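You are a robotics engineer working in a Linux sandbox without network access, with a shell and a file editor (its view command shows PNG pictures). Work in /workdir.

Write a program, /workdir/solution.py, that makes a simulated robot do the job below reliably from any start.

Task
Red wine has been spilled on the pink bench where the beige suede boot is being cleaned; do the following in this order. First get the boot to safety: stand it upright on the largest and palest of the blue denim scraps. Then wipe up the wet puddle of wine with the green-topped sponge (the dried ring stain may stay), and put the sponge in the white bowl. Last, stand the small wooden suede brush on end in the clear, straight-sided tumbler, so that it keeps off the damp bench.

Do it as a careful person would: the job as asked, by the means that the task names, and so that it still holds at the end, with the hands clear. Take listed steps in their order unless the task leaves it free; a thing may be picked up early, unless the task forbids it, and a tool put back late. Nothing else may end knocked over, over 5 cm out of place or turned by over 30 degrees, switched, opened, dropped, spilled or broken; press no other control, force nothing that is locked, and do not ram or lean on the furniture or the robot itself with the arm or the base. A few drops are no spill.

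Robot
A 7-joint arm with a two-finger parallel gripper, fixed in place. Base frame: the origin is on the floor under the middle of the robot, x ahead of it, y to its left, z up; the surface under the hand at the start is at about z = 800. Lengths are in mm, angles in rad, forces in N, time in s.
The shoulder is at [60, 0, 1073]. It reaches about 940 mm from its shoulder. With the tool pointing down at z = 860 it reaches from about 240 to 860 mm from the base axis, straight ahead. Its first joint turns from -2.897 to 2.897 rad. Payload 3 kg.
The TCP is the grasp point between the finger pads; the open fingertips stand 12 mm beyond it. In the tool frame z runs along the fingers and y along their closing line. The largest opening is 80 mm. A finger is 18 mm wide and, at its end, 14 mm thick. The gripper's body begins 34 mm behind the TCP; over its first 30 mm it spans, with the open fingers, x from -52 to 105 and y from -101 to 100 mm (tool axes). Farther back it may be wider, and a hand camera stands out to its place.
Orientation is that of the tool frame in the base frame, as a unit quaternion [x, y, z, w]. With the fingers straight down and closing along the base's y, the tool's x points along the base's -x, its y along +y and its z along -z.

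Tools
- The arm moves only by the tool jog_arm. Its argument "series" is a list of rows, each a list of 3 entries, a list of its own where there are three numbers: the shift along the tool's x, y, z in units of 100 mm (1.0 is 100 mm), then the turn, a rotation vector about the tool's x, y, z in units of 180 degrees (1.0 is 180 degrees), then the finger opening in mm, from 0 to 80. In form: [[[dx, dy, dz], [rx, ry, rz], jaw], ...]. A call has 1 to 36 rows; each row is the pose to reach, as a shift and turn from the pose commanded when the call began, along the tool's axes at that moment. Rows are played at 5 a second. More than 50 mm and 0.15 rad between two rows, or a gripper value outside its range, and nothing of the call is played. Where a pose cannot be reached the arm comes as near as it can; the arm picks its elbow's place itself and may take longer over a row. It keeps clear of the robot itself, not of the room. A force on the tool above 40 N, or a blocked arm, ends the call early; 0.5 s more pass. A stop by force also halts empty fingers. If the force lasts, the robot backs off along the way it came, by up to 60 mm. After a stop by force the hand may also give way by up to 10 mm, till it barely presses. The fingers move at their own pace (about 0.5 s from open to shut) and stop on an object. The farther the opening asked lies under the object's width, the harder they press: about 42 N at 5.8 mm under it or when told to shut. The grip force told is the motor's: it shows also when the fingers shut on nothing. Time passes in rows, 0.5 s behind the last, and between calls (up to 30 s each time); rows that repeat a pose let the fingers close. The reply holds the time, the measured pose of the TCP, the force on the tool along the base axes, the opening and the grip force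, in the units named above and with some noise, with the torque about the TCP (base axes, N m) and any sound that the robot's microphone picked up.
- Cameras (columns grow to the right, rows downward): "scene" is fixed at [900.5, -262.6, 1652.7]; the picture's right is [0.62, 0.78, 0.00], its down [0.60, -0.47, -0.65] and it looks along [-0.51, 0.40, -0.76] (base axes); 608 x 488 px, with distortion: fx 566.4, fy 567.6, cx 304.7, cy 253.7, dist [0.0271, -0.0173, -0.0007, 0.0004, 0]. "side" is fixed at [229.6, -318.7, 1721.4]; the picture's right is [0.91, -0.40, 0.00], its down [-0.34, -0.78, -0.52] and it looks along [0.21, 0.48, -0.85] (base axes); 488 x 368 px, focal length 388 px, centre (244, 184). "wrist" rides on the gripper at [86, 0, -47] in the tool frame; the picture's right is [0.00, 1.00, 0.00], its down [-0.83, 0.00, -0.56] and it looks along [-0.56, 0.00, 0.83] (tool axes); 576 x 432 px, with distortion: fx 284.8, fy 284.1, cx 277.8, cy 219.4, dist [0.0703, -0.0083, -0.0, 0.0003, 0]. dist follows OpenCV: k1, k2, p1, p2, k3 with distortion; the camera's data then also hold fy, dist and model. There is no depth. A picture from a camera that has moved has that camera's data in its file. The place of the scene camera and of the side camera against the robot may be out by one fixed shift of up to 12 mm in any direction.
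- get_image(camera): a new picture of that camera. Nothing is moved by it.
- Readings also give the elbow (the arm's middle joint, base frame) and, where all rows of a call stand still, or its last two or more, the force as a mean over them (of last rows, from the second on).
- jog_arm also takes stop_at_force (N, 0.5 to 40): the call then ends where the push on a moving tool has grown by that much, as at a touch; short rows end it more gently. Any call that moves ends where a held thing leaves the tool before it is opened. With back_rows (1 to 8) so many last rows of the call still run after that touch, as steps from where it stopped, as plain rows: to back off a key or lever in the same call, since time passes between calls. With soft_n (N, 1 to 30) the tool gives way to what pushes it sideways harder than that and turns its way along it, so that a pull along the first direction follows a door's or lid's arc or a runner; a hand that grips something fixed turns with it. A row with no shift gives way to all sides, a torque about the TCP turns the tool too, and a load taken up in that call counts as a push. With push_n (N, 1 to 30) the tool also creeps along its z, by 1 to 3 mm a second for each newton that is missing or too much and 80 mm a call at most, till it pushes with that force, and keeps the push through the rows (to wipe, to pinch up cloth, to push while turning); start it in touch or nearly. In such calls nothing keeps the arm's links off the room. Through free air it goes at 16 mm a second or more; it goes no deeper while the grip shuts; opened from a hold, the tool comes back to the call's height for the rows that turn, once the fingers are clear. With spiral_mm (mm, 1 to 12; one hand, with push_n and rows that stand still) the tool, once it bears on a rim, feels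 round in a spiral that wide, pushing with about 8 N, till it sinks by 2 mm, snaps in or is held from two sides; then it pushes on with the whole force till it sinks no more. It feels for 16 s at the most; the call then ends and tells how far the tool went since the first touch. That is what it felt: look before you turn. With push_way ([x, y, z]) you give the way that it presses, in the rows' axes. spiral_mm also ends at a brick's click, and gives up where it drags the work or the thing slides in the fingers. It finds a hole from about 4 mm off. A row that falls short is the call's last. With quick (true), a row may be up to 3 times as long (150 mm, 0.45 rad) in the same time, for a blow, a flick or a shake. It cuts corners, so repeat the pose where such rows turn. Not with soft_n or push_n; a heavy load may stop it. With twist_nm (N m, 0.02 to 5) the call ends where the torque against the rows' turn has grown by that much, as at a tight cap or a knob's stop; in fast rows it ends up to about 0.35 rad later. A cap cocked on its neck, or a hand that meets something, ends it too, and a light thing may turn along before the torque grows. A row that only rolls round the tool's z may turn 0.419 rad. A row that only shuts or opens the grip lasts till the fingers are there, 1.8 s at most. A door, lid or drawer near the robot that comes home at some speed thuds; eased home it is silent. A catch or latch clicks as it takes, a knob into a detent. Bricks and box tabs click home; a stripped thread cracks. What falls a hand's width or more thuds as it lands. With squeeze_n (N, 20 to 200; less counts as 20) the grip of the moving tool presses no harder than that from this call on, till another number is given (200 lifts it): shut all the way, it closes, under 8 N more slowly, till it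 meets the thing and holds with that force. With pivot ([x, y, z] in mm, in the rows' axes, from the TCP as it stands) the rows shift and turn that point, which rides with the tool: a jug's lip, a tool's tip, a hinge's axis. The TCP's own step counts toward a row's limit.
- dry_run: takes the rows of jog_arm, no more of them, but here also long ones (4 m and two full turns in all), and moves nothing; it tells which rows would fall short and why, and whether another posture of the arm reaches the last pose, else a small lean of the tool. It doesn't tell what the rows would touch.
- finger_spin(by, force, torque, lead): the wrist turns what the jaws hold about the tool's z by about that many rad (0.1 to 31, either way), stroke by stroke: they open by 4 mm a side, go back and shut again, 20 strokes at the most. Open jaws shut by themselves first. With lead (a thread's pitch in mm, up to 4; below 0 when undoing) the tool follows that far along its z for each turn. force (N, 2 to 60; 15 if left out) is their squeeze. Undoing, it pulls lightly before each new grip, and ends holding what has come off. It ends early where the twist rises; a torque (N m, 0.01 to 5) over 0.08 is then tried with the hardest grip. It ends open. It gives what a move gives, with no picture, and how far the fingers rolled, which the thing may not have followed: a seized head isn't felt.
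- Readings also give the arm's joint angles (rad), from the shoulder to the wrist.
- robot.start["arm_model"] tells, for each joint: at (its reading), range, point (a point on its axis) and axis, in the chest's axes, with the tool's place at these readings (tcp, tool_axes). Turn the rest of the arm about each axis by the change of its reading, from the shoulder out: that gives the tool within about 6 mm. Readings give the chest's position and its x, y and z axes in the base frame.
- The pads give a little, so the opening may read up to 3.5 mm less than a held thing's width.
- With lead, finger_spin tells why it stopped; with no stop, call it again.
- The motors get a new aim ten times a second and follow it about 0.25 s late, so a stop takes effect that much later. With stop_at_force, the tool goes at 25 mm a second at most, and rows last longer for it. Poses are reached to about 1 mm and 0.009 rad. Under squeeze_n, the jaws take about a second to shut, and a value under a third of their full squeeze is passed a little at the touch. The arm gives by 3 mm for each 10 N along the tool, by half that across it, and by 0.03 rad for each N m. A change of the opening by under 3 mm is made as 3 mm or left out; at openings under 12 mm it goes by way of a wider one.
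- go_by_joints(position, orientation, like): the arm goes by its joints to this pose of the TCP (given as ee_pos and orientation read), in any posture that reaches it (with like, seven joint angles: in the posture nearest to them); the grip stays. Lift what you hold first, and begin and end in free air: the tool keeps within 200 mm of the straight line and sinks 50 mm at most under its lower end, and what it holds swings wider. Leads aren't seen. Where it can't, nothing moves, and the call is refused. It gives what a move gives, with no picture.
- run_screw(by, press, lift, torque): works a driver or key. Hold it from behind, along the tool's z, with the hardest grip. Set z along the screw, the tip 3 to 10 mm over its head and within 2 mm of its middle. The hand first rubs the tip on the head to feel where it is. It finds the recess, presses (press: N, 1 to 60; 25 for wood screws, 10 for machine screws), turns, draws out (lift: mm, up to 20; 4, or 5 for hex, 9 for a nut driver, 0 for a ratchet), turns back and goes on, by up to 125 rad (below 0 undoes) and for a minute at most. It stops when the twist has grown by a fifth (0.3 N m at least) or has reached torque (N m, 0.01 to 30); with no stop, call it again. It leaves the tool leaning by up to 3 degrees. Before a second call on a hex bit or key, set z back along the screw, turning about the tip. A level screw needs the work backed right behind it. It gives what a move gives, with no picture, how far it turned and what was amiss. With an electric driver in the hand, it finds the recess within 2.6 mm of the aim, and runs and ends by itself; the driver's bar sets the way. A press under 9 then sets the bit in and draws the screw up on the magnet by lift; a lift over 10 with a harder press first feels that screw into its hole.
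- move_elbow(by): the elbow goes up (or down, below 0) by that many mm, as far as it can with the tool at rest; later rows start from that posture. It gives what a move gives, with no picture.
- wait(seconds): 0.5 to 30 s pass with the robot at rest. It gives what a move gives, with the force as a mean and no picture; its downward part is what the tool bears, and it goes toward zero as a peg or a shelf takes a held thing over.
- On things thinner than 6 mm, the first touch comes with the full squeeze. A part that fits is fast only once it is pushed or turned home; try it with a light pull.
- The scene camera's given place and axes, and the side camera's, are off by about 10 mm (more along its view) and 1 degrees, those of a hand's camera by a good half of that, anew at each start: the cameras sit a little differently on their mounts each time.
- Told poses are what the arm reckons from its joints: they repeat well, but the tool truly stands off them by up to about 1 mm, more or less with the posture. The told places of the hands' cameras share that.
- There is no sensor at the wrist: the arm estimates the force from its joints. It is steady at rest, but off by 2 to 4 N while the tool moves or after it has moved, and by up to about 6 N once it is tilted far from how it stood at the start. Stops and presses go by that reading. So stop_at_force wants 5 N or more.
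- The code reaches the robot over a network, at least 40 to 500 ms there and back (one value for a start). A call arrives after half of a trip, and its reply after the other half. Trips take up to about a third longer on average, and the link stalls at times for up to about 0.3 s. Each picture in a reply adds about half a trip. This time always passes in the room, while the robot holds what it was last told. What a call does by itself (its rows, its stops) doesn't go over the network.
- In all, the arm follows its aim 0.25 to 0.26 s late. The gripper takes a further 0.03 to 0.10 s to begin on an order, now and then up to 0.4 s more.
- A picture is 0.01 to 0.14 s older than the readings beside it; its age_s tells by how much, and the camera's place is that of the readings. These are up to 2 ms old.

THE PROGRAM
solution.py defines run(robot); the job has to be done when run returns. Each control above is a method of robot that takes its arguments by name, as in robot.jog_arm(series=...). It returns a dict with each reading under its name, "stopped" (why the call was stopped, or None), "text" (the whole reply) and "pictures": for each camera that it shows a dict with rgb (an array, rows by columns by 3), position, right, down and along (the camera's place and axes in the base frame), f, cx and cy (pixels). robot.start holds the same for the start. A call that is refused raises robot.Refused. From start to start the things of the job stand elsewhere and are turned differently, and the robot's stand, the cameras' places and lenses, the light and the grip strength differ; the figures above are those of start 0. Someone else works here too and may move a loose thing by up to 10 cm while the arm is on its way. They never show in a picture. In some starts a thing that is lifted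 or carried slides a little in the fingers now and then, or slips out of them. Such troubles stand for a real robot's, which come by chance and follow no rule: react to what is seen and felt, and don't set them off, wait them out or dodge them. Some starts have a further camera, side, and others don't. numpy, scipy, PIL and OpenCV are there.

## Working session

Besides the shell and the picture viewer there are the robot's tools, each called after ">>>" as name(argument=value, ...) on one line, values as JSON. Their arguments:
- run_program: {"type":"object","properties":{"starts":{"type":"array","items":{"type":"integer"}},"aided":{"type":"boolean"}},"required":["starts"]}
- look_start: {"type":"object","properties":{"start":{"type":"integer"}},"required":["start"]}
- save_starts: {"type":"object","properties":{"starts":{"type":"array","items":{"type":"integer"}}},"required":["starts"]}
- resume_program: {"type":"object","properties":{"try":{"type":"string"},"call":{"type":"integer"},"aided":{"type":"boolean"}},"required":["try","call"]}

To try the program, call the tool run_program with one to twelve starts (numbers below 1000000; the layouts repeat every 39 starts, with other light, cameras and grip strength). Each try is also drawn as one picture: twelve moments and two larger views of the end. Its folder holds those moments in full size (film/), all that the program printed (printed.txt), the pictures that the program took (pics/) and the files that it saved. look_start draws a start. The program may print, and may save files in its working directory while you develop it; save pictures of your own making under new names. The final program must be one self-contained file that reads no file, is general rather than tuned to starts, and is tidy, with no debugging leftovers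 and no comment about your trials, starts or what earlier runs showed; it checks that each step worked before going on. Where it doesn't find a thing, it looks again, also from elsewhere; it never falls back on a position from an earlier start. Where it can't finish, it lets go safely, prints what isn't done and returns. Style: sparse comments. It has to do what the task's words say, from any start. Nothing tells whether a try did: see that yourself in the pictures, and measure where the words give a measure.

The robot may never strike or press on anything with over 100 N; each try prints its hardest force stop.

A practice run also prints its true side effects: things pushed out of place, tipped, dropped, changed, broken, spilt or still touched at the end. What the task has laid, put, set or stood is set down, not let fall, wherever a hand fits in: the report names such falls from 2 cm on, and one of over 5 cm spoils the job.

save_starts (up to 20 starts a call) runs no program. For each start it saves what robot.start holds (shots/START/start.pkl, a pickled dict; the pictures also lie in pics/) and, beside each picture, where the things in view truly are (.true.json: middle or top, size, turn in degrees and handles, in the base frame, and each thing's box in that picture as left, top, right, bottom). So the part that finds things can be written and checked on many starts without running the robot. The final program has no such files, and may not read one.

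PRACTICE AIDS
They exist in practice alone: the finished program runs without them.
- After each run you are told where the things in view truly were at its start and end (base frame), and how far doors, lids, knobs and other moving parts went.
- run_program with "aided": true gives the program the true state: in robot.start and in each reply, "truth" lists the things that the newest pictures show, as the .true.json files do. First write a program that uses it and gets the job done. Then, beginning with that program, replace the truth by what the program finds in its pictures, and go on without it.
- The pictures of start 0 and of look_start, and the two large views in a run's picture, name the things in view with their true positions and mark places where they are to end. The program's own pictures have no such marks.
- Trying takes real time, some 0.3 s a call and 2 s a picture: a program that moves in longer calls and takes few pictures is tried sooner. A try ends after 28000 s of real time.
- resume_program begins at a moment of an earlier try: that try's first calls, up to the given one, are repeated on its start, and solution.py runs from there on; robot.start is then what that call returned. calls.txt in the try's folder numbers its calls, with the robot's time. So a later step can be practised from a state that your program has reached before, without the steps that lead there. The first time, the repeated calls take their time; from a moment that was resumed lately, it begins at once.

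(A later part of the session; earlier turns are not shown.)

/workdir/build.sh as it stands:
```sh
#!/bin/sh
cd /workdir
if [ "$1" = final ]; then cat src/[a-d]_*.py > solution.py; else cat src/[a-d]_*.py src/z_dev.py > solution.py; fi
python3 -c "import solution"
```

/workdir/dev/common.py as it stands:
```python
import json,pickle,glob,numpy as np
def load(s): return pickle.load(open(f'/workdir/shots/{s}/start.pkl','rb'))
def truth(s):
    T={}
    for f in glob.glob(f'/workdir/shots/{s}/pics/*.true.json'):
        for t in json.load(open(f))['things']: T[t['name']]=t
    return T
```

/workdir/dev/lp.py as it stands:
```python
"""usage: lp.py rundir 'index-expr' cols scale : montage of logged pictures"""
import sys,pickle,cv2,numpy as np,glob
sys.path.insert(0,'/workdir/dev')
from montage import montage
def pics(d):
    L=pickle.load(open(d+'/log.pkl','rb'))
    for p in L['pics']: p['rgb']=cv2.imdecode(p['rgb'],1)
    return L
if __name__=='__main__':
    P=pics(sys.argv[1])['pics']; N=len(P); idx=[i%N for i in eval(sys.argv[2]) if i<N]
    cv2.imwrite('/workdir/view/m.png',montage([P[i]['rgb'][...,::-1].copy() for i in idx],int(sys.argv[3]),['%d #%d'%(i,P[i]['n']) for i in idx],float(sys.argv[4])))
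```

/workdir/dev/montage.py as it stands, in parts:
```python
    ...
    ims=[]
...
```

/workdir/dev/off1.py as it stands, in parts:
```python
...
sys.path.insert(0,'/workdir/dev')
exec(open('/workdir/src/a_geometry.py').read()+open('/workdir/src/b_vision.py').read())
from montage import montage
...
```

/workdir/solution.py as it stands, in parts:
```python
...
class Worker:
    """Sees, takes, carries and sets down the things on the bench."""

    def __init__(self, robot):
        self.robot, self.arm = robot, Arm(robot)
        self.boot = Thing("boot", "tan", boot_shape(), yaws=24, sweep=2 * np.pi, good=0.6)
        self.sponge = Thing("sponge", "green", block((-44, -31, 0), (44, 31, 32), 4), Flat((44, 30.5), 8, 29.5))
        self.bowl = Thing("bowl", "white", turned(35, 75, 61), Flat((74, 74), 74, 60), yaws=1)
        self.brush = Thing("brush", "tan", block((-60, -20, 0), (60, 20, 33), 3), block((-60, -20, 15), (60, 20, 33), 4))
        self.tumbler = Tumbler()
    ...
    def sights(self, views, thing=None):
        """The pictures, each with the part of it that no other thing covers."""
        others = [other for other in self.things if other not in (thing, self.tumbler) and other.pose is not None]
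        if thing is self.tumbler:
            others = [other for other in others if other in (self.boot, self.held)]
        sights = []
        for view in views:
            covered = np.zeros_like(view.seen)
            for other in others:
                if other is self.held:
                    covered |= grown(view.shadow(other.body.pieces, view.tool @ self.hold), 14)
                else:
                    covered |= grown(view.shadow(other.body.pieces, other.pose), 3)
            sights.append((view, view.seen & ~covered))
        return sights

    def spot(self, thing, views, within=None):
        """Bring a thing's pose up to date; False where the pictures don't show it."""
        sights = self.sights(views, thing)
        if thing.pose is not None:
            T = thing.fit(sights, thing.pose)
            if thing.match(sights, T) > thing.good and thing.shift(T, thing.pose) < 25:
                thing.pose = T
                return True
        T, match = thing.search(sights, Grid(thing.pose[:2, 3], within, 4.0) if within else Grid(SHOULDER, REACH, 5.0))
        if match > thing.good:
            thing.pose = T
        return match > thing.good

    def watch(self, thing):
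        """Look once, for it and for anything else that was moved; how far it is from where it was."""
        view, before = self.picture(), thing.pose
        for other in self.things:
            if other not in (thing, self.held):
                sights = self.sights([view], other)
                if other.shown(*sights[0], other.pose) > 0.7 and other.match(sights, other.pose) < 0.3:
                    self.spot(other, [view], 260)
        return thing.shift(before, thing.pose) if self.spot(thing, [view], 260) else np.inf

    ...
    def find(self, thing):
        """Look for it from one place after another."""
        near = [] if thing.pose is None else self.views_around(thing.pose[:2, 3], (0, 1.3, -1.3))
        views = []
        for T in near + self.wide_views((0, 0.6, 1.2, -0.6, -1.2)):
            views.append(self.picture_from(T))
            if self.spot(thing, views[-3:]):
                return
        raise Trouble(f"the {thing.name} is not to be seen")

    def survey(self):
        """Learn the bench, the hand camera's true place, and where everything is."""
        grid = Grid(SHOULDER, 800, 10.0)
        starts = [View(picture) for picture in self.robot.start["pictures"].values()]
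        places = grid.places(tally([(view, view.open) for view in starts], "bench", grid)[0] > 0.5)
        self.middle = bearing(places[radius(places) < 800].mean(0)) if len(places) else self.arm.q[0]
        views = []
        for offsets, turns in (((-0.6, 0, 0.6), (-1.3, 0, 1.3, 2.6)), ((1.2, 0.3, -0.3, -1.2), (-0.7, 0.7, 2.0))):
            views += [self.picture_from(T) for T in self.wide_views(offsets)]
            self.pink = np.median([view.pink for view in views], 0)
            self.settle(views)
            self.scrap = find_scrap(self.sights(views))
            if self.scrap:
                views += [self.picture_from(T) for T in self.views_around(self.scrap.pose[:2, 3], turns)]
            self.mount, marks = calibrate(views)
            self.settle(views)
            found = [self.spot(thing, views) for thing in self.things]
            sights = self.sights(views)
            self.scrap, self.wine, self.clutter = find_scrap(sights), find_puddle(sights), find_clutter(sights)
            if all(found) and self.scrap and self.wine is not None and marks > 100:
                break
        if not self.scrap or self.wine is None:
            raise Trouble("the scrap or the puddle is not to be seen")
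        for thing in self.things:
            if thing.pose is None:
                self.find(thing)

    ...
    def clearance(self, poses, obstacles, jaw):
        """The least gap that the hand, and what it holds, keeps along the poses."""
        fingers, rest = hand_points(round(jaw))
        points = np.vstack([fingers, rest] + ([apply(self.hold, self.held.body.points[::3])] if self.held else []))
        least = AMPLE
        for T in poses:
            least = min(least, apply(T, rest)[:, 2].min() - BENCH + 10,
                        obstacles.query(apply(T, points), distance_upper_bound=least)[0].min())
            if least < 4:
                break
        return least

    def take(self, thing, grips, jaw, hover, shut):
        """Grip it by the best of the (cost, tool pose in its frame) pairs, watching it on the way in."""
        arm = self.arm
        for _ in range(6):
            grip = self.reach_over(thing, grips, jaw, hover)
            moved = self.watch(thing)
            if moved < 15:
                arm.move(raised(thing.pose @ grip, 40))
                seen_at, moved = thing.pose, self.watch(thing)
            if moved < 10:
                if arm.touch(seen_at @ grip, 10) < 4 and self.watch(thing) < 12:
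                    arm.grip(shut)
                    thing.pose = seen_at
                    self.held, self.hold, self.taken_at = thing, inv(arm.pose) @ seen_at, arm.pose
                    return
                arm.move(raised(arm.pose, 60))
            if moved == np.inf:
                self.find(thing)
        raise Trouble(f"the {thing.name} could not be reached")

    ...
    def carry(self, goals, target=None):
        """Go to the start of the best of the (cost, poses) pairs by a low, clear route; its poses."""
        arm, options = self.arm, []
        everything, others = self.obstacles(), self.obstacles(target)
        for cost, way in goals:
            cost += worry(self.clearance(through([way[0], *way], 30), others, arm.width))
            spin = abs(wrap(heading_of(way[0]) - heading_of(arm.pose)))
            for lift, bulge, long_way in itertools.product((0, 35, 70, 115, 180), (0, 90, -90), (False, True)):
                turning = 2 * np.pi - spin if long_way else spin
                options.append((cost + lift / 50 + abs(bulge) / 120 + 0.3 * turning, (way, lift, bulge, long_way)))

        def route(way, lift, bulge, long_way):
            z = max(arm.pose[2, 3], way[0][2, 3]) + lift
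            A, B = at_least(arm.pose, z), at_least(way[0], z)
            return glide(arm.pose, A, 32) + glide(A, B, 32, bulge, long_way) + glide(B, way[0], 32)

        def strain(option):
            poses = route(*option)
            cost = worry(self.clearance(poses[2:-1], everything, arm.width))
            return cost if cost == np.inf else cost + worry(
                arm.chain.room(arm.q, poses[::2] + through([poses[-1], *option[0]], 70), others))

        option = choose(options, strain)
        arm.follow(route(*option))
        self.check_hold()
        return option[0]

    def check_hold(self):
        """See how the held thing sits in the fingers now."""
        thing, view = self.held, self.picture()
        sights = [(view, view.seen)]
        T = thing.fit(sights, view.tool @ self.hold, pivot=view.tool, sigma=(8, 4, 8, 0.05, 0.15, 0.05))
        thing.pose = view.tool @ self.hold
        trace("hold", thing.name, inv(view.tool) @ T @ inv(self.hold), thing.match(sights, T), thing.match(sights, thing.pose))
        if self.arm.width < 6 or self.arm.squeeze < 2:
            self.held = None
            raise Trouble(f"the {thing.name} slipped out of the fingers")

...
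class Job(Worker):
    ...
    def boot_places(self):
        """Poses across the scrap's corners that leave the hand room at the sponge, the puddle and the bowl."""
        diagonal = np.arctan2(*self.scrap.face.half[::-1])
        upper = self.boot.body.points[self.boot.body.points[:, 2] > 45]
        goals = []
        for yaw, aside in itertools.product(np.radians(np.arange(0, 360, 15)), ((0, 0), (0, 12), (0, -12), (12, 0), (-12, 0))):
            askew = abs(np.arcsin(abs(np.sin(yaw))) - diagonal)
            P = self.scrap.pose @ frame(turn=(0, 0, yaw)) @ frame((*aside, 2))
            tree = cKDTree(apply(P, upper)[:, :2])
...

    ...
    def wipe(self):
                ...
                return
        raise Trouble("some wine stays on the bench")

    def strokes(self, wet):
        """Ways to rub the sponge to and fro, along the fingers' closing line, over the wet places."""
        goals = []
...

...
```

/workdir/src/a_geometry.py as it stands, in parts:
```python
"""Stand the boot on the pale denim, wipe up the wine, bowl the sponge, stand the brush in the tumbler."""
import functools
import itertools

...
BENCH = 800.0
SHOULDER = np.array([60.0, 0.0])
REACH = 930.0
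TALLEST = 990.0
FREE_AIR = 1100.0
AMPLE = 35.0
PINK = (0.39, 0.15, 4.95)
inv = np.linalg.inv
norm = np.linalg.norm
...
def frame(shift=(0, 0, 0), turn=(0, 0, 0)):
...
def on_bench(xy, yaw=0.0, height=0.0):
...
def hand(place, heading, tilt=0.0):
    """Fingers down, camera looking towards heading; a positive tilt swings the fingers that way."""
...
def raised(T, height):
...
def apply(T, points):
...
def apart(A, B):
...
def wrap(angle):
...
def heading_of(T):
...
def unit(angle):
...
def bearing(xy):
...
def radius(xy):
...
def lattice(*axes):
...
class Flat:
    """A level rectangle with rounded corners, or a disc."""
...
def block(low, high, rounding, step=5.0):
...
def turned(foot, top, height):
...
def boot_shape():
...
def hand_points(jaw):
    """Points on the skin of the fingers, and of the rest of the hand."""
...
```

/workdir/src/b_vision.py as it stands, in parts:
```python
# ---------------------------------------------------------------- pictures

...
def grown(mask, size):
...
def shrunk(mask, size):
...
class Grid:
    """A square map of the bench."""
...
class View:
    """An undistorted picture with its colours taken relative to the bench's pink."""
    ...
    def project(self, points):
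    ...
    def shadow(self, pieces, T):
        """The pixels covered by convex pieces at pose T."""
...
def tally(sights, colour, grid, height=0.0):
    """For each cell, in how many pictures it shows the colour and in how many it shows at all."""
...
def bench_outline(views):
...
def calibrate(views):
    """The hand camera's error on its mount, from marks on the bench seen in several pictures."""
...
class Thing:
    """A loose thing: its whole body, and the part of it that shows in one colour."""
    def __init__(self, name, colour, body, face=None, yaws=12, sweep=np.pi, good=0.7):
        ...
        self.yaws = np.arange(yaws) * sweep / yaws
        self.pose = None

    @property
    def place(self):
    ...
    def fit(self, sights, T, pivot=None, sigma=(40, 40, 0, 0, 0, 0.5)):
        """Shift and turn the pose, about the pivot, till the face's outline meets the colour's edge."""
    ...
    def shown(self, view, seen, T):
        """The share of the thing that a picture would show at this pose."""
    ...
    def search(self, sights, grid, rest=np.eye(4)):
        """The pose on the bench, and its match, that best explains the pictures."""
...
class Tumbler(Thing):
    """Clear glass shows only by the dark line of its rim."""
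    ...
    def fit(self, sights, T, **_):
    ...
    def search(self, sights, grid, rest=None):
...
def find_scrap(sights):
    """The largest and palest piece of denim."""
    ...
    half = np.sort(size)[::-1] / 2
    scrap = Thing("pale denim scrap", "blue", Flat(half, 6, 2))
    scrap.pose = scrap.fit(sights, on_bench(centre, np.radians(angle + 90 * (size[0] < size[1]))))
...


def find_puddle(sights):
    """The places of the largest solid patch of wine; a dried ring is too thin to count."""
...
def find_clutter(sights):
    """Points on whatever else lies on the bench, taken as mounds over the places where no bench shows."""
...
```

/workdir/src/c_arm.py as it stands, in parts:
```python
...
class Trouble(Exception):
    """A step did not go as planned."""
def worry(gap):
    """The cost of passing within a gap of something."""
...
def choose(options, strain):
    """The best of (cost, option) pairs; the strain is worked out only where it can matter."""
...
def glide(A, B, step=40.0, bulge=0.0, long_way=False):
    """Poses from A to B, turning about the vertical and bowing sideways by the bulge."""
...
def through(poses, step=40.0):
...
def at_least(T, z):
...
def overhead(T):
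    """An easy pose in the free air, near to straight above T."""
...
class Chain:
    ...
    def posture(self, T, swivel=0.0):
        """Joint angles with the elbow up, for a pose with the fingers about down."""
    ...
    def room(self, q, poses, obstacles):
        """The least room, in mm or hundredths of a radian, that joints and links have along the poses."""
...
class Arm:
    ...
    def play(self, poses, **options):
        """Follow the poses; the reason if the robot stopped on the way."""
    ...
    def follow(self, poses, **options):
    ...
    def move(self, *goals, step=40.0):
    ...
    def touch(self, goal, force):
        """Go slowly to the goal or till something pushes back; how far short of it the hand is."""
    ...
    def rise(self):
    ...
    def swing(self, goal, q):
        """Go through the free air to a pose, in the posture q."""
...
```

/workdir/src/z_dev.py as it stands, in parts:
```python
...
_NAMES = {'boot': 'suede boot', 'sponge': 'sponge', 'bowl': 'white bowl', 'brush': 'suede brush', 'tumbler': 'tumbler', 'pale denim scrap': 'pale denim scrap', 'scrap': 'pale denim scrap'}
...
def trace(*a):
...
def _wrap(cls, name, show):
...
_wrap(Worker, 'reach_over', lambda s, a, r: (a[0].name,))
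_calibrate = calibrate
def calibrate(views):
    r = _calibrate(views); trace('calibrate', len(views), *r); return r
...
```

View /workdir/view/m.png

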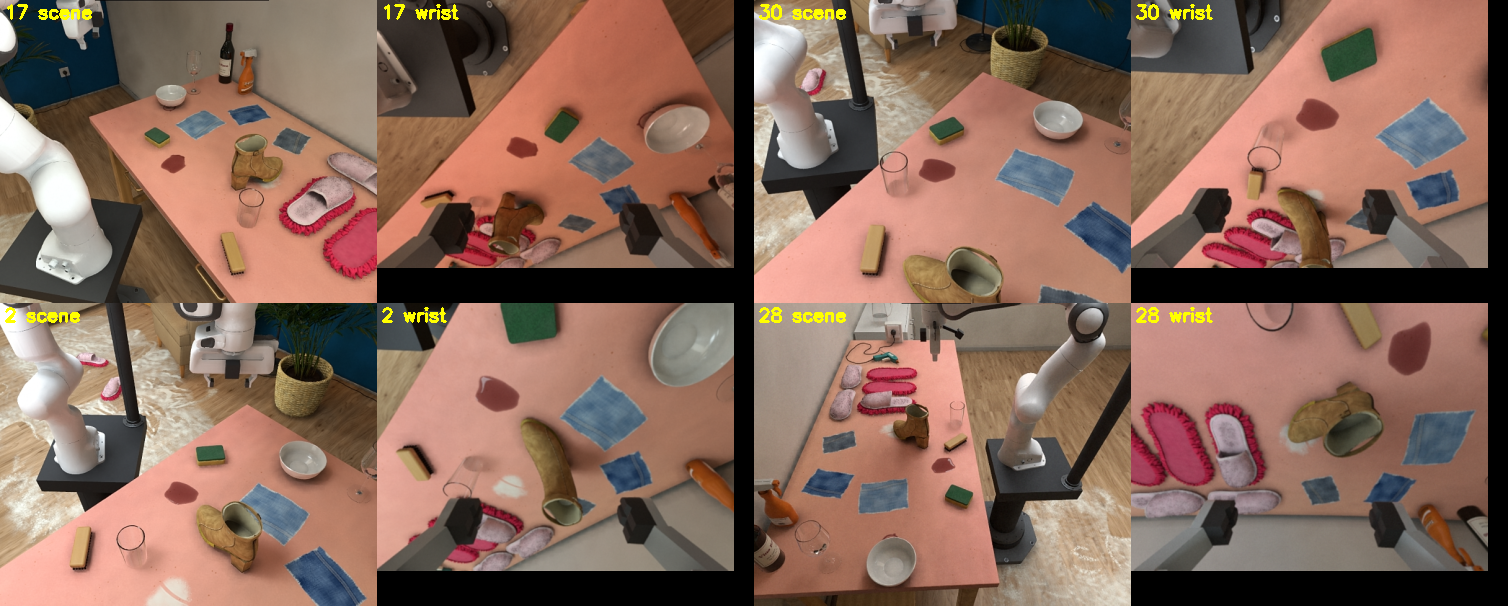

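```bash
cd /workdir && cp src/d_job.py dev/d_job_v1.py && cat > src/d_job.py <<'E'

# ---------------------------------------------------------------- the job

class Worker:
    """Sees, takes, carries and sets down the things on the bench."""

    def __init__(self, robot):
        self.robot, self.arm = robot, Arm(robot)
        self.boot = Thing("boot", "tan", boot_shape(), yaws=24, sweep=2 * np.pi, good=0.6)
        self.sponge = Thing("sponge", "green", block((-44, -31, 0), (44, 31, 32), 4), Flat((44, 30.5), 8, 29.5))
        self.bowl = Thing("bowl", "white", turned(35, 75, 61), Flat((74, 74), 74, 60), yaws=1)
        self.brush = Thing("brush", "tan", block((-60, -20, 0), (60, 20, 33), 3), block((-60, -20, 15), (60, 20, 33), 4))
        self.tumbler = Tumbler()
        self.things = [self.boot, self.sponge, self.bowl, self.brush, self.tumbler]
        self.scrap = self.wine = self.wet = self.mount = self.outline = None
        self.clutter, self.pink, self.middle = np.zeros((0, 3)), PINK, self.arm.q[0]
        self.held = self.hold = self.taken_from = self.opening = None

    def picture(self):
        view = View(self.robot.get_image(camera="wrist")["pictures"]["wrist"], self.arm.pose, self.arm.width, self.pink)
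        view.settle(self.mount, self.outline)
        return view

    def picture_from(self, T):
        q = self.arm.chain.posture(T)
        if q is not None:
            self.arm.swing(T, q)
        return self.picture()

    def wide_views(self, offsets):
        return (self.picture_from(hand((*(SHOULDER + 380 * unit(self.middle + offset)), 1260), self.middle + offset, -0.15))
                for offset in offsets if abs(self.middle + offset) < 2.7)

    def views_around(self, place, turns):
        azimuth = bearing(place)
        centre = SHOULDER + unit(azimuth) * np.clip(radius(place) - 40, 340, 600)
        z = FREE_AIR + 40 * bool(self.held)
        return (self.picture_from(hand((*(centre + 50 * unit(azimuth + turn)), z), azimuth + turn, -0.45)) for turn in turns)

    def sights(self, views, thing=None):
        """The pictures, each with the part of it that no other thing covers."""
        others = [other for other in self.things if other not in (thing, self.tumbler) and other.pose is not None]
        if thing in (self.tumbler, self.bowl):
            others = [other for other in others if other in (self.boot, self.held)]
        sights = []
        for view in views:
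            covered = np.zeros_like(view.seen)
            for other in others:
                if other is self.held:
                    covered |= grown(view.shadow(other.body.pieces, view.tool @ self.hold), 14)
                else:
                    covered |= grown(view.shadow(other.body.pieces, other.pose), 3)
            sights.append((view, view.seen & ~covered))
        return sights

    def spot(self, thing, views, within=None):
        """Bring a thing's pose up to date; False where the pictures don't show it."""
        sights = self.sights(views, thing)
        if thing.pose is not None:
            T = thing.fit(sights, thing.pose)
            if thing.match(sights, T) > thing.good and thing.shift(T, thing.pose) < 25:
                thing.pose = T
                return True
        T, match = thing.search(sights, Grid(thing.pose[:2, 3], within, 4.0) if within else Grid(SHOULDER, REACH, 5.0))
        if match > thing.good:
            thing.pose = T
        return match > thing.good

    def watch(self, thing):
        """Look once, for it and for anything else that was moved; how far it is from where it was."""
        view, before = self.picture(), thing.pose
        for other in self.things:
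            if other not in (thing, self.held) and other.loose:
                sights = self.sights([view], other)
                if other.shown(*sights[0], other.pose) > 0.7 and other.match(sights, other.pose) < 0.3:
                    self.spot(other, [view], 260)
        return thing.shift(before, thing.pose) if self.spot(thing, [view], 260) else np.inf

    def find(self, thing):
        """Look for it from one place after another."""
        near = () if thing.pose is None else self.views_around(thing.pose[:2, 3], (0, 1.3, -1.3))
        views = []
        for view in itertools.chain(near, self.wide_views((0, 0.6, 1.2, -0.6, -1.2))):
            views.append(view)
            if self.spot(thing, views[-3:]):
                return
        raise Trouble(f"the {thing.name} is not to be seen")

    def survey(self):
        """Learn the bench, the hand camera's true place, and where everything is."""
        grid = Grid(SHOULDER, 800, 10.0)
        starts = [View(picture) for picture in self.robot.start["pictures"].values()]
        places = grid.places(tally([(view, view.open) for view in starts], "bench", grid)[0] > 0.5)
        if (radius(places) < 800).any():
            self.middle = bearing(places[radius(places) < 800].mean(0))
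        views = []
        for offsets, turns in (((-0.65, 0, 0.65), (-1.3, 0, 1.3, 2.6)), ((1.2, 0.3, -0.3, -1.2), (-0.7, 0.7, 2.0))):
            views += self.wide_views(offsets)
            self.pink = np.median([view.pink for view in views], 0)
            self.settle(views)
            self.scrap = find_scrap(self.sights(views))
            if self.scrap:
                views += self.views_around(self.scrap.pose[:2, 3], turns)
            self.mount, marks = calibrate(views)
            self.settle(views)
            found = [self.spot(thing, views) for thing in self.things]
            sights = self.sights(views)
            self.scrap, self.wine = find_scrap(sights), find_puddle(sights)
            if all(found) and self.scrap and self.wine is not None and marks > 100:
                break
        if not self.scrap or self.wine is None:
            raise Trouble("the scrap or the puddle is not to be seen")
        for thing in self.things:
            if thing.pose is None:
                self.find(thing)
        clutter = find_clutter(self.sights(views))
        self.clutter, self.wet = clutter[cKDTree(self.wine).query(clutter[:, :2])[0] > 25], self.wine

    def settle(self, views):
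        self.outline = bench_outline(views)
        for view in views:
            view.settle(self.mount, self.outline)

    def obstacles(self, *skipped):
        return cKDTree(np.vstack([self.clutter] + [apply(thing.pose, thing.body.points) for thing in self.things
                                                   if thing not in skipped and thing is not self.held]))

    def clearance(self, poses, obstacles, jaw):
        """The least gap that the hand, and what it holds, keeps along the poses."""
        fingers, rest = hand_points(round(jaw))
        points = np.vstack([fingers, rest] + ([apply(self.hold, self.held.body.points[::3])] if self.held else []))
        least = AMPLE
        for T in poses:
            least = min(least, apply(T, rest)[:, 2].min() - BENCH + 10,
                        obstacles.query(apply(T, points), distance_upper_bound=least)[0].min())
            if least < 4:
                break
        return least

    def take(self, thing, grips, jaw, hover, shut):
        """Grip it by the best of the (cost, tool pose in its frame) pairs, watching it on the way in."""
        arm = self.arm
        for _ in range(6):
            grip = self.reach_over(thing, grips, jaw, hover)
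            moved = self.watch(thing)
            if moved < 20:
                arm.move(raised(thing.pose @ grip, 40))
                seen_at, moved = thing.pose, self.watch(thing)
            if moved < 10:
                seen_at = thing.pose
                if arm.touch(seen_at @ grip, 10) < 4 and self.watch(thing) < 12:
                    arm.grip(shut)
                    thing.pose = self.taken_from = seen_at
                    self.held, self.hold, self.opening = thing, inv(arm.pose) @ seen_at, jaw
                    return
                arm.move(raised(arm.pose, 60))
            if moved == np.inf:
                self.find(thing)
        raise Trouble(f"the {thing.name} could not be reached")

    def reach_over(self, thing, grips, jaw, hover):
        arm, obstacles, options = self.arm, self.obstacles(thing), []
        for cost, grip in grips:
            T = thing.pose @ grip
            cost += worry(self.clearance([raised(T, height) for height in (0, 30, 60, 100, 150)], obstacles, jaw))
            options += [(cost + abs(swivel), (grip, swivel, [overhead(T), at_least(raised(T, hover), TALLEST + 20), T]))
                        for swivel in (0, 0.5, -0.5)]

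        def strain(option):
            _, swivel, way = option
            q = arm.chain.posture(way[0], swivel)
            return worry(arm.chain.room(q, through(way, 70), obstacles)) + (q is not None and 0.1 * abs(q - arm.q)[6])

        grip, swivel, way = choose(options, strain)
        above = raised(way[-1], hover)
        distance, angle = apart(arm.pose, above)
        arm.jaw = float(jaw)
        if distance > 150 or angle > 0.5 or self.clearance(glide(arm.pose, above), self.obstacles(), jaw) < 15:
            arm.swing(way[0], arm.chain.posture(way[0], swivel))
            arm.move(way[1], above)
        else:
            arm.move(above)
        return grip

    def lift(self, height):
        self.arm.move(raised(self.arm.pose, height), step=15)
        self.check_hold()

    def carry(self, goals, target=None):
        """Go to the start of the best of the (cost, poses) pairs by a low, clear route; its poses."""
        arm, options, hold = self.arm, [], self.hold
        everything, others = self.obstacles(), self.obstacles(target)
        for cost, way in goals:
            cost += worry(self.clearance(through([way[0], *way], 30), others, arm.width))
            spin = abs(wrap(heading_of(way[0]) - heading_of(arm.pose)))
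            for lift, bulge, long_way in itertools.product((0, 35, 70, 115, 180), (0, 90, -90), (False, True)):
                turning = 2 * np.pi - spin if long_way else spin
                options.append((cost + lift / 50 + abs(bulge) / 120 + 0.3 * turning, (way, lift, bulge, long_way)))

        def route(way, lift, bulge, long_way):
            z = max(arm.pose[2, 3], way[0][2, 3]) + lift
            A, B = at_least(arm.pose, z), at_least(way[0], z)
            return glide(arm.pose, A, 32) + glide(A, B, 32, bulge, long_way) + glide(B, way[0], 32)

        def strain(option):
            poses = route(*option)
            cost = worry(self.clearance(poses[2:-1], everything, arm.width))
            return cost if cost == np.inf else cost + worry(
                arm.chain.room(arm.q, poses[::2] + through([poses[-1], *option[0]], 70), others))

        option = choose(options, strain)
        arm.follow(route(*option))
        self.check_hold()
        return [T @ hold @ inv(self.hold) for T in option[0]]

    def bring(self, goals, target):
        """Carry to a target that is seen to be where it was; the poses from there on."""
        for _ in range(5):
            way = self.carry(goals(), target)
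            before, moved = target.pose, self.watch(target)
            distance, angle = apart(self.arm.pose, way[0])
            if moved < 12 and distance < 20 and angle < 0.15:
                return [frame((target.pose - before)[:3, 3]) @ T for T in way[1:]]
            if moved == np.inf:
                self.find(target)
        raise Trouble(f"the {target.name} could not be reached")

    def still_held(self):
        if self.held and (self.arm.width < 4 or self.arm.squeeze < 2.5):
            T = self.arm.pose @ self.hold
            self.held.pose, self.held = on_bench(T[:2, 3], heading_of(T)), None
        return bool(self.held)

    def check_hold(self):
        """See how the held thing sits in the fingers now."""
        thing = self.held
        if not self.still_held():
            raise Trouble(f"the {thing.name} slipped out of the fingers")
        view = self.picture()
        if thing is self.brush:
            sights = [(view, view.open)]
            fits = [thing.fit(sights, view.tool @ frame(turn=(0, pitch, 0)) @ self.hold, view.tool, (8, 1, 8, 0.02, 0.2, 0.02))
                    for pitch in (0, 0.35, -0.35)]
            T = max(fits, key=lambda T: thing.match(sights, T))
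            if thing.match(sights, T) > max(0.7, thing.match(sights, view.tool @ self.hold) + 0.03):
                self.hold = inv(view.tool) @ T

    def lower(self, goal):
        """Go down till the held thing rests on something; how far above the goal that is."""
        short = self.arm.touch(goal, 6)
        return short if short < 14 else self.arm.touch(goal, 7)

    def release(self, jaw):
        self.held.pose, self.held = self.arm.pose @ self.hold, None
        self.arm.grip(jaw)

    def free_places(self):
        here, goals = self.arm.pose @ self.hold, []
        shifts = lattice(*[np.arange(-120, 121, 60)] * 2, [0]).reshape(-1, 3)
        for shift in [np.zeros(3), *(shifts + (here - self.taken_from)[:3, 3] * (1, 1, 0))]:
            P = frame(shift) @ self.taken_from
            inside = cv2.pointPolygonTest(self.outline.astype(np.float32), tuple(P[:2, 3]), True)
            if inside > 90 and (norm(self.wet - P[:2, 3], axis=1) > 130).all() or not shift.any():
                goals.append((norm((P - here)[:2, 3]) / 200, [raised(P @ inv(self.hold), 40), P @ inv(self.hold)]))
        return goals

    def let_go(self):
        """Set down what is still in the fingers, and take the hand up."""
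        arm = self.arm
        if self.still_held():
            try:
                arm.play(glide(arm.pose, raised(arm.pose, 20)))
                self.lower(raised(self.carry(self.free_places())[-1], -8))
            except Trouble:
                if self.still_held():
                    height = apply(arm.pose @ self.hold, self.held.body.points)[:, 2].min() - BENCH
                    arm.play(glide(arm.pose, raised(arm.pose, -height - 5), 12), stop_at_force=7)
            if self.still_held():
                thing = self.held
                self.release(self.opening)
                thing.pose = on_bench(thing.pose[:2, 3], heading_of(thing.pose))
        arm.rise()
        arm.grip(80)

    def achieve(self, step, done):
        """Try a step till it is seen to be done, looking the bench over after each mishap."""
        reason = "it does not stay so"
        for _ in range(6):
            try:
                step()
            except (Trouble, self.robot.Refused) as trouble:
                reason = trouble
                self.let_go()
                views = list(self.wide_views((-0.65, 0, 0.65)))
                for thing in self.things:
                    if thing.loose:
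                        self.spot(thing, views)
            if done():
                return
        raise Trouble(reason)


class Job(Worker):
    def stand_boot(self):
        arm, wall = self.arm, frame((-7, 0, 168), (0, -0.075, 0))
        self.take(self.boot, [(4 * abs(tilt), wall @ hand((0, 0, 0), side, tilt))
                              for side in (np.pi / 2, -np.pi / 2) for tilt in (0, 0.25, -0.25)], 52, 115, 0)
        self.lift(44)
        way = self.carry(self.boot_places())
        arm.move(way[1], step=10)
        self.lower(raised(way[-1], -8))
        self.release(52)
        self.boot.pose = on_bench(self.boot.pose[:2, 3], heading_of(self.boot.pose))
        arm.move(raised(arm.pose, 115))

    def boot_places(self):
        """Poses across the scrap's corners that leave the hand room at the sponge, the puddle and the bowl."""
        diagonal = np.arctan2(*self.scrap.face.half[::-1])
        upper = self.boot.body.points[self.boot.body.points[:, 2] > 45]
        goals = []
        for yaw, aside in itertools.product(np.radians(np.arange(0, 360, 15)), ((0, 0), (0, 12), (0, -12), (12, 0), (-12, 0))):
            askew = abs(np.arcsin(abs(np.sin(yaw))) - diagonal)
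            P = self.scrap.pose @ frame(turn=(0, 0, yaw)) @ frame((*aside, 2))
            tree = cKDTree(apply(P, upper)[:, :2])
            gaps = tree.query([self.sponge.place[:2], self.wine.mean(0), self.bowl.place[:2]])[0]
            crowding = (np.maximum((125, 170, 125) - gaps, 0) / 25) ** 2
            goals.append((6 * askew + norm(aside) / 8 + crowding.sum(),
                          [raised(P @ inv(self.hold), height) for height in (42, 35, 0)]))
        return sorted(goals, key=lambda goal: goal[0])[:40]

    def boot_stands(self):
        views = list(self.views_around(self.scrap.place, (1.3, -1.3)))
        for thing in (self.boot, self.scrap):
            if not self.spot(thing, views, 300):
                self.find(thing)
        return norm((self.boot.place - self.scrap.place)[:2]) < 25

    def take_sponge(self):
        grips = [(6 * abs(tilt) + 10 * abs(roll), frame((0, 0, 24), (roll, 0, 0)) @ hand((0, 0, 0), side, tilt))
                 for side in (0, np.pi) for tilt in (0, -0.3, 0.2) for roll in (0, 0.2, -0.2)]
        self.take(self.sponge, grips, 80, 130, 32)
        # The pads square the sponge to themselves.
        self.hold = frame(turn=(-np.arcsin(self.hold[1, 2]) * -1, 0, 0)) @ self.hold
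        self.lift(25)

    def wipe(self):
        arm = self.arm
        self.take_sponge()
        for press in ((3, 6), (5, 8), (7, 8)):
            way = self.carry(self.strokes())[1:]
            fingertips = apply(way[0], hand_points(round(arm.width))[0])[:, 2].min() - BENCH
            way = [raised(T, -min(depth, fingertips - 4)) for T, depth in zip(way, np.linspace(*press, len(way)))]
            arm.move(way[0], step=10)
            arm.follow(through(way, 22))
            self.lift(28)
            self.look_for_wine()
            if self.bench_dry():
                return
        raise Trouble("some wine stays on the bench")

    def strokes(self):
        """Ways to rub the sponge to and fro, along the fingers' closing line, over the wet places."""
        goals = []
        for yaw, short in itertools.product(np.radians(np.arange(0, 360, 15)), (0, 15)):
            local = apply(frame(turn=(0, 0, -yaw)), np.c_[self.wet, np.zeros(len(self.wet))])[:, :2]
            middle, half = (local.max(0) + local.min(0)) / 2, np.ptp(local, axis=0) / 2
            x, y = max(half[0] - 30, 0), max(half[1], 30) - short
            lanes = np.linspace(-x, x, int(np.ceil(x / 30)) + 1)
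            stops = [(lane, side * y) for lane in lanes for side in (-1, 1, -1, 1, -1, 1, -1)]
            way = [on_bench((0, 0), yaw) @ frame((*(middle + stop), 0)) @ inv(self.hold) for stop in stops]
            goals.append((short / 10, [raised(way[0], 25), *way]))
        return goals

    def look_for_wine(self):
        """Keep as wet what still looks so, or does not show from anywhere."""
        centre, grid = self.wine.mean(0), Grid(self.wine.mean(0), 130, 2.0)
        puddle = cKDTree(self.wine).query(grid.places(np.ones((grid.size,) * 2)))[0].reshape(grid.size, -1) < 8
        views, headings = [], heading_of(self.arm.pose) + np.arange(8) * np.pi / 4
        for _ in range(3):
            self.carry([(0, [hand((*(centre + 80 * unit(heading)), 970), heading, -0.3)]) for heading in headings])
            headings = headings[np.abs(wrap(headings - heading_of(self.arm.pose))) > 1]
            views.append(self.picture())
            hits, looks = tally(self.sights(views), "wine", grid)
            self.wet = grid.places(puddle & ((hits > 0.5) | (looks < 0.5)))
            if (puddle & (looks < 0.5)).sum() < 5:
                break

    def bench_dry(self):
        return len(self.wet) < 8

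    def bowl_sponge(self):
        if self.held is not self.sponge:
            self.take_sponge()
        goal = self.bring(self.bowl_places, self.bowl)[-1]
        self.arm.move(raised(goal, 20), step=20)
        self.lower(raised(goal, -4))
        self.release(70)
        self.arm.move(raised(self.arm.pose, 130))

    def bowl_places(self):
        """Poses in the bowl, best with the hand's bulk on the near side: clear glass may stand beyond."""
        across, goals = np.r_[unit(bearing(self.bowl.place) - np.pi / 2), 0], []
        for yaw, lean in itertools.product(np.radians(np.arange(0, 360, 30)), (0, 0.15, 0.3)):
            T = frame(self.bowl.pose[:3, 3] + (0, 0, 34), lean * across) @ frame((0, 0, -16), (0, 0, yaw)) @ inv(self.hold)
            outreach = radius(apply(T, hand_points(32)[1])).max()
            goals.append((8 * lean + max(outreach - 800, 0) / 25, [raised(T, 70), T]))
        return goals

    def sponge_in_bowl(self):
        views = list(self.views_around(self.bowl.place, (0.7, -0.7)))
        if not self.spot(self.bowl, views, 260):
            self.find(self.bowl)
        shares = []
        for view, seen in self.sights(views, self.bowl):
            inside = shrunk(view.shadow(self.bowl.face.pieces, self.bowl.pose), 3) & seen
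            shares.append((inside & (view.colours["green"] | view.colours["tan"])).sum() / max(inside.sum(), 500))
        self.sponge.loose = max(shares) < 0.15
        if not self.sponge.loose:
            self.sponge.pose = raised(self.bowl.pose, 18)
        return not self.sponge.loose

    def stand_brush(self):
        arm = self.arm
        self.take(self.brush, [(5 * abs(slant - 0.72), frame(turn=(0, 0, end)) @ hand((50, 0, 25), 0, -slant))
                               for end in (0, np.pi) for slant in (0.72, 0.6, 0.5, 0.82)], 62, 110, 0)
        self.lift(25)
        for _ in range(4):
            above, goal = self.bring(self.tumbler_places, self.tumbler)
            arm.move(above, step=25)
            hold = self.hold
            self.check_hold()
            goal = goal @ hold @ inv(self.hold)
            if apart(raised(goal, 125), above)[1] > 0.15:
                continue
            arm.move(raised(goal, 125), raised(goal, 112), step=25)
            if arm.touch(raised(goal, 60), 7) < 4 and self.watch(self.tumbler) < 12 and self.lower(raised(goal, -3)) < 20:
                self.release(56)
                arm.move(raised(arm.pose, 40) @ frame((0, 0, -20)), step=15)
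                return
            arm.move(raised(goal, 125), step=20)
        raise Trouble("the brush does not go into the tumbler")

    def tumbler_places(self):
        """Poses with the brush's free end down: aside for a look at the rim, above the tumbler, and in it."""
        upright = frame((0, 0, 68), (0, -np.pi / 2 * np.sign(inv(self.hold)[0, 3]), 0)) @ frame(-self.brush.body.centre)
        goals = []
        for yaw, side in itertools.product(np.radians(np.arange(0, 360, 15)), (88, -88)):
            T = on_bench(self.tumbler.pose[:2, 3], yaw) @ upright @ inv(self.hold)
            goals.append((0, [raised(T, 133) @ frame((0, side, 0), (0, 0.6, 0)), raised(T, 125), T]))
        return goals

    def brush_in_tumbler(self):
        views = list(self.views_around(self.tumbler.place, (1.0, -1.0)))
        if not self.spot(self.tumbler, views, 260):
            self.find(self.tumbler)
        axis, shares = apply(self.tumbler.pose, np.linspace((0, 0, 70), (0, 0, 120), 20)), []
        for view in views:
            pixels = np.round(view.project(axis)).T[::-1]
            brush = grown(view.colours["tan"] | view.colours["dark"], 2) & view.open
            shares.append(ndimage.map_coordinates(brush, pixels, order=0).mean())
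        self.brush.loose = min(shares) < 0.6
        if not self.brush.loose:
            self.brush.pose = self.tumbler.pose @ frame((0, 0, 68), (0, np.pi / 2, 0)) @ frame(-self.brush.body.centre)
        return not self.brush.loose


def run(robot):
    job = Job(robot)
    steps = [("the boot is not on the pale denim scrap", job.stand_boot, job.boot_stands),
             ("the wine is not wiped up", job.wipe, job.bench_dry),
             ("the sponge is not in the bowl", job.bowl_sponge, job.sponge_in_bowl),
             ("the brush is not in the tumbler", job.stand_brush, job.brush_in_tumbler)]
    undone = [step[0] for step in steps]
    try:
        job.survey()
        for text, step, done in steps:
            job.achieve(step, done)
            undone.remove(text)
        for text, step, done in steps[:-1]:
            undone.append(text)
            if not done():
                job.achieve(step, done)
            undone.remove(text)
    except (Trouble, robot.Refused) as trouble:
        print(f"Not done ({trouble}): {'; '.join(undone)}.")
        with contextlib.suppress(Trouble, robot.Refused):
            job.let_go()
E
python3 - <<'E'
import re
p='/workdir/src/a_geometry.py'; s=open(p).read()
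s=s.replace("import functools\n","import contextlib\nimport functools\n"); open(p,'w').write(s)
p='/workdir/src/b_vision.py'; s=open(p).read()
s=s.replace("        self.pose = None\n\n    @property","        self.pose, self.loose = None, True\n\n    @property")
s=s.replace('scrap = Thing("pale denim scrap", "blue", Flat(half, 6, 2))','scrap = Thing("pale denim scrap", "blue", Flat(half, 6, 2), good=0.8)')
open(p,'w').write(s)
E
cat > /tmp/t.py <<'E'
exec(open('/workdir/dev/off.py').read())
for side in (0,np.pi):
  for tilt in (0,-0.3):
    for roll in (0.2,-0.2):
        g=frame((0,0,24),(roll,0,0))@hand((0,0,0),side,tilt); h=inv(g)
        h2=frame(turn=(np.arcsin(h[1,2]),0,0))@h
        print(side,tilt,roll,np.round(h[1,2],3),np.round(h2[1,2],3))
E
python3 /tmp/t.py
```

```text
0 0 0.2 0.199 0.389
0 0 -0.2 -0.199 -0.389
0 -0.3 0.2 0.199 0.381
0 -0.3 -0.2 -0.199 -0.381
3.141592653589793 0 0.2 -0.199 -0.389
3.141592653589793 0 -0.2 0.199 0.389
3.141592653589793 -0.3 0.2 -0.199 -0.381
3.141592653589793 -0.3 -0.2 0.199 0.381
```

```bash
cd /workdir && python3 - <<'E'
p='/workdir/src/d_job.py'; s=open(p).read()
s=s.replace("(-np.arcsin(self.hold[1, 2]) * -1, 0, 0)","(-np.arcsin(self.hold[1, 2]), 0, 0)"); open(p,'w').write(s)
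p='/workdir/src/z_dev.py'; s=open(p).read()
s=s.replace("_calibrate = calibrate\n","""def _hold(s):
    t = _T.get(_NAMES[s.held.name]); P = s.arm.pose @ s.hold
    return (s.held.name, 'off', t and np.round(np.array(t['centre']) - apply(P, s.held.body.centre)), 'tilt', t and t.get('tilt'), 'w', s.arm.width, s.hold)
_wrap(Worker, 'check_hold', lambda s, a, r: _hold(s))
_wrap(Worker, 'lower', lambda s, a, r: (r,))
_wrap(Worker, 'let_go', lambda s, a, r: ())
_wrap(Job, 'look_for_wine', lambda s, a, r: (len(s.wet),))
for _n in ('stand_boot', 'wipe', 'bowl_sponge', 'stand_brush'): _wrap(Job, _n, lambda s, a, r: ())
for _n in ('boot_stands', 'sponge_in_bowl', 'brush_in_tumbler'): _wrap(Job, _n, lambda s, a, r: (r,))
_calibrate = calibrate
""")
open(p,'w').write(s)
E
cat > dev/sum.py <<'E'
"""notable lines of traces"""
import sys,re,glob
for d in sorted(sum([glob.glob('/workdir/runs/'+a+'*') for a in sys.argv[1:]],[]),key=lambda d:(d.split('_')[0],int(d.split('start')[1]))):
    try: L=open(d+'/trace.txt').read().splitlines()
    except Exception: print(d,'no trace'); continue
    print('==',d.split('/')[-1],'layout',int(d.split('start')[1])%39,L[-1][:7])
    for l in L:
        w=l.split(); show=False
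        if len(w)<2: continue
        if w[1]=='watch': show=float(w[-3])>20
        elif w[1]=='spot':
            m=re.search(r'err \[\s*(\S+)\s+(\S+)\s*\]',l); show='False' in l or (m and max(abs(float(m[1])),abs(float(m[2])))>8)
        elif w[1]=='calibrate': show=int(w[-1])<150
        elif w[1]=='choose': show=float(w[6])+float(w[8])>5
        elif w[1]=='look_for_wine': show=int(w[2])>0
        elif w[1]=='lower': show=float(w[2])>12
        elif w[1]=='check_hold':
            m=re.search(r'off \[(.*?)\]',l); show=bool(m) and max(abs(float(x)) for x in m[1].split())>8; l=l.split('<')[0]
        elif w[1].startswith('#'): show=('stopped' in l and 'stop_at' not in l and not('left the tool' in l and 'jog 3' in l)) or 'out of reach' in l or 'sound' in l or 'heard' in l
        elif w[1] in('survey','carry','reach_over'): show=w[1]!='survey' and float(w[-1])>4
        elif w[1] in('boot_stands','sponge_in_bowl','brush_in_tumbler'): show='False' in l
        elif w[1] in('~truth','stand_boot','wipe','bowl_sponge','stand_brush'): show=False
        else: show=True
        if show: print('  ',re.sub(r' q \[.*?\]| cpu [01]\.\d','',l.strip())[:170])
E
./build.sh
```

```text
(no output)
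```

>>> run_program(starts=[7,8,9,10,11,12], aided=true)

```text
start 7: the program ran to its end; ended at 249 s after 170 calls; force stops 0; side effects: none; picture: runs/012_start7/film.png
truly, at the start (base frame, mm): suede boot middle [595.0, 479.0, 894.0], turned 48.0 degrees; pale denim scrap middle [346.0, 704.0, 801.0], its own corners [[346.0, 581.0, 801.0], [463.0, 726.0, 802.0], [349.0, 821.0, 801.0], [232.0, 676.0, 801.0]], 100% lying open; sponge middle [154.0, 568.0, 816.0]; white bowl middle [37.0, 689.0, 831.0], turned 53.0 degrees; suede brush middle [581.0, 178.0, 816.0], turned -44.0 degrees; tumbler middle [450.0, 305.0, 855.0], turned -136.0 degrees
truly, at the end (base frame, mm): suede boot middle [345.0, 704.0, 895.0], turned 4.0 degrees; pale denim scrap middle [346.0, 704.0, 801.0], its own corners [[346.0, 581.0, 801.0], [463.0, 726.0, 802.0], [350.0, 821.0, 801.0], [232.0, 676.0, 801.0]], 100% lying open; sponge middle [34.0, 689.0, 834.0]; white bowl middle [37.0, 689.0, 831.0], turned 53.0 degrees; suede brush middle [450.0, 304.0, 869.0], turned -45.0 degrees; tumbler middle [450.0, 304.0, 855.0], turned -136.0 degrees
truly, parts that move: shoe care drawer slides from 0 (shut) to 340 (open) mm: 0 at the start, 0 to 0 on the way, 0 at the end; small spray bottle trigger turns from 0 (shut) to 20 (open) degrees: -0 at the start, -0 to -0 on the way, -0 at the end

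start 8: the program ran to its end; ended at 784 s after 469 calls; force stops 0; side effects: none; picture: runs/012_start8/film.png
truly, at the start (base frame, mm): suede boot middle [638.0, -27.0, 894.0], turned 176.0 degrees; pale denim scrap middle [642.0, 303.0, 801.0], its own corners [[555.0, 216.0, 801.0], [741.0, 236.0, 802.0], [728.0, 384.0, 801.0], [542.0, 364.0, 801.0]], 100% lying open; sponge middle [390.0, 342.0, 816.0]; white bowl middle [465.0, 530.0, 831.0], turned 160.0 degrees; suede brush middle [382.0, -249.0, 816.0], turned 155.0 degrees; tumbler middle [301.0, -102.0, 855.0], turned 93.0 degrees
truly, at the end (base frame, mm): suede boot middle [642.0, 305.0, 895.0], turned 142.0 degrees; pale denim scrap middle [642.0, 303.0, 801.0], its own corners [[555.0, 216.0, 801.0], [741.0, 236.0, 802.0], [727.0, 384.0, 801.0], [542.0, 364.0, 801.0]], 100% lying open; sponge middle [464.0, 531.0, 833.0]; white bowl middle [465.0, 530.0, 831.0], turned 160.0 degrees; suede brush middle [411.0, -27.0, 816.0], turned 155.0 degrees; tumbler middle [302.0, -101.0, 855.0], turned 94.0 degrees; left-foot mop slipper middle [685.0, -295.0, 843.0], turned 2.0 degrees; craft drawer middle [470.0, -250.0, 673.0], slid to 0.0 (shut 0.0, open 340.0)
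truly, parts that move: small spray bottle trigger turns from 0 (shut) to 20 (open) degrees: -0 at the start, -0 to -0 on the way, -0 at the end; shoe care drawer slides from 0 (shut) to 340 (open) mm: 0 at the start, 0 to 0 on the way, 0 at the end; craft drawer slides from 0 (shut) to 340 (open) mm: 0 at the start, 0 to 0 on the way, 0 at the end
Not done (the brush does not go into the tumbler): the brush is not in the tumbler.

start 9: the program ran to its end; ended at 291 s after 165 calls; force stops 0; side effects: none; picture: runs/012_start9/film.png
truly, at the start (base frame, mm): suede boot middle [441.0, -506.0, 894.0], turned 24.0 degrees; pale denim scrap middle [633.0, -275.0, 801.0], its own corners [[510.0, -275.0, 801.0], [656.0, -392.0, 802.0], [751.0, -278.0, 801.0], [605.0, -161.0, 801.0]], 100% lying open; sponge middle [708.0, -174.0, 816.0]; white bowl middle [639.0, 106.0, 831.0], turned -46.0 degrees; suede brush middle [164.0, -484.0, 816.0], turned -112.0 degrees; tumbler middle [303.0, -319.0, 855.0], turned 148.0 degrees
truly, at the end (base frame, mm): suede boot middle [632.0, -284.0, 895.0], turned -7.0 degrees; pale denim scrap middle [635.0, -276.0, 801.0], its own corners [[512.0, -276.0, 801.0], [657.0, -393.0, 802.0], [753.0, -279.0, 801.0], [607.0, -162.0, 801.0]], 100% lying open; sponge middle [643.0, 106.0, 834.0]; white bowl middle [639.0, 106.0, 831.0], turned -46.0 degrees; suede brush middle [303.0, -318.0, 869.0], turned 16.0 degrees; tumbler middle [299.0, -320.0, 855.0], turned 150.0 degrees; wine glass middle [919.0, -198.0, 902.0], turned -45.0 degrees
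truly, parts that move: small spray bottle trigger turns from 0 (shut) to 20 (open) degrees: -0 at the start, -0 to -0 on the way, -0 at the end

start 10: the program ran to its end; ended at 545 s after 284 calls; force stops 0; side effects: none; picture: runs/012_start10/film.png
truly, at the start (base frame, mm): suede boot middle [791.0, 187.0, 894.0], turned 45.0 degrees; pale denim scrap middle [664.0, 456.0, 801.0], its own corners [[664.0, 333.0, 801.0], [781.0, 479.0, 802.0], [668.0, 574.0, 801.0], [550.0, 428.0, 801.0]], 100% lying open; sponge middle [545.0, 329.0, 816.0]; white bowl middle [376.0, 484.0, 831.0], turned 120.0 degrees; suede brush middle [802.0, -178.0, 816.0], turned -58.0 degrees; tumbler middle [624.0, -10.0, 855.0], turned 25.0 degrees
truly, at the end (base frame, mm): suede boot middle [663.0, 459.0, 895.0], turned -86.0 degrees; pale denim scrap middle [664.0, 457.0, 801.0], its own corners [[664.0, 334.0, 801.0], [781.0, 479.0, 802.0], [668.0, 574.0, 801.0], [550.0, 429.0, 801.0]], 100% lying open; sponge middle [377.0, 484.0, 833.0]; white bowl middle [376.0, 484.0, 831.0], turned 120.0 degrees; suede brush middle [874.0, -212.0, 816.0], turned -53.0 degrees; tumbler middle [623.0, -10.0, 855.0], turned 25.0 degrees
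truly, parts that move: shoe care drawer slides from 0 (shut) to 340 (open) mm: 0 at the start, 0 to 0 on the way, 0 at the end; small spray bottle trigger turns from 0 (shut) to 20 (open) degrees: -0 at the start, -0 to -0 on the way, -0 at the end
Not done (stopped in row 7: the arm was blocked (forearm on something outside); the commanded pose is now the measured one): the brush is not in the tumbler.

start 11: the program ran to its end; ended at 223 s after 142 calls; force stops 0; side effects: none; picture: runs/012_start11/film.png
truly, at the start (base frame, mm): suede boot middle [571.0, -88.0, 894.0], turned -58.0 degrees; pale denim scrap middle [642.0, 253.0, 801.0], its own corners [[555.0, 166.0, 801.0], [741.0, 186.0, 802.0], [728.0, 334.0, 801.0], [542.0, 314.0, 801.0]], 100% lying open; sponge middle [304.0, 264.0, 816.0]; white bowl middle [439.0, 458.0, 831.0], turned 62.0 degrees; suede brush middle [353.0, -159.0, 816.0], turned 157.0 degrees; tumbler middle [330.0, -45.0, 855.0], turned 139.0 degrees
truly, at the end (base frame, mm): suede boot middle [641.0, 254.0, 895.0], turned -38.0 degrees; pale denim scrap middle [644.0, 253.0, 801.0], its own corners [[557.0, 166.0, 801.0], [742.0, 186.0, 802.0], [729.0, 334.0, 801.0], [543.0, 314.0, 801.0]], 100% lying open; sponge middle [439.0, 459.0, 833.0]; white bowl middle [439.0, 458.0, 831.0], turned 62.0 degrees; suede brush middle [329.0, -47.0, 869.0], turned 14.0 degrees; tumbler middle [334.0, -46.0, 855.0], turned 132.0 degrees; wine glass middle [790.0, 510.0, 902.0], turned 0.0 degrees
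truly, parts that move: small spray bottle trigger turns from 0 (shut) to 20 (open) degrees: -0 at the start, -0 to -0 on the way, -0 at the end

start 12: the program ran to its end; ended at 162 s after 103 calls; force stops 0; side effects: none; picture: runs/012_start12/film.png
truly, at the start (base frame, mm): suede boot middle [731.0, -3.0, 894.0], turned 52.0 degrees; pale denim scrap middle [692.0, 303.0, 801.0], its own corners [[605.0, 216.0, 801.0], [791.0, 236.0, 802.0], [778.0, 384.0, 801.0], [592.0, 364.0, 801.0]], 100% lying open; sponge middle [343.0, 194.0, 816.0]; white bowl middle [398.0, 569.0, 831.0], turned 117.0 degrees; suede brush middle [496.0, 28.0, 816.0], turned 131.0 degrees; tumbler middle [421.0, -186.0, 855.0], turned -159.0 degrees
truly, at the end (base frame, mm): suede boot middle [691.0, 300.0, 895.0], turned 48.0 degrees; pale denim scrap middle [693.0, 303.0, 801.0], its own corners [[606.0, 216.0, 801.0], [792.0, 236.0, 802.0], [779.0, 384.0, 801.0], [593.0, 364.0, 801.0]], 100% lying open; sponge middle [396.0, 569.0, 833.0]; white bowl middle [398.0, 569.0, 831.0], turned 117.0 degrees; suede brush middle [423.0, -180.0, 869.0], turned -130.0 degrees; tumbler middle [421.0, -186.0, 855.0], turned -159.0 degrees
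truly, parts that move: small spray bottle trigger turns from 0 (shut) to 20 (open) degrees: -0 at the start, -0 to -0 on the way, -0 at the end
```

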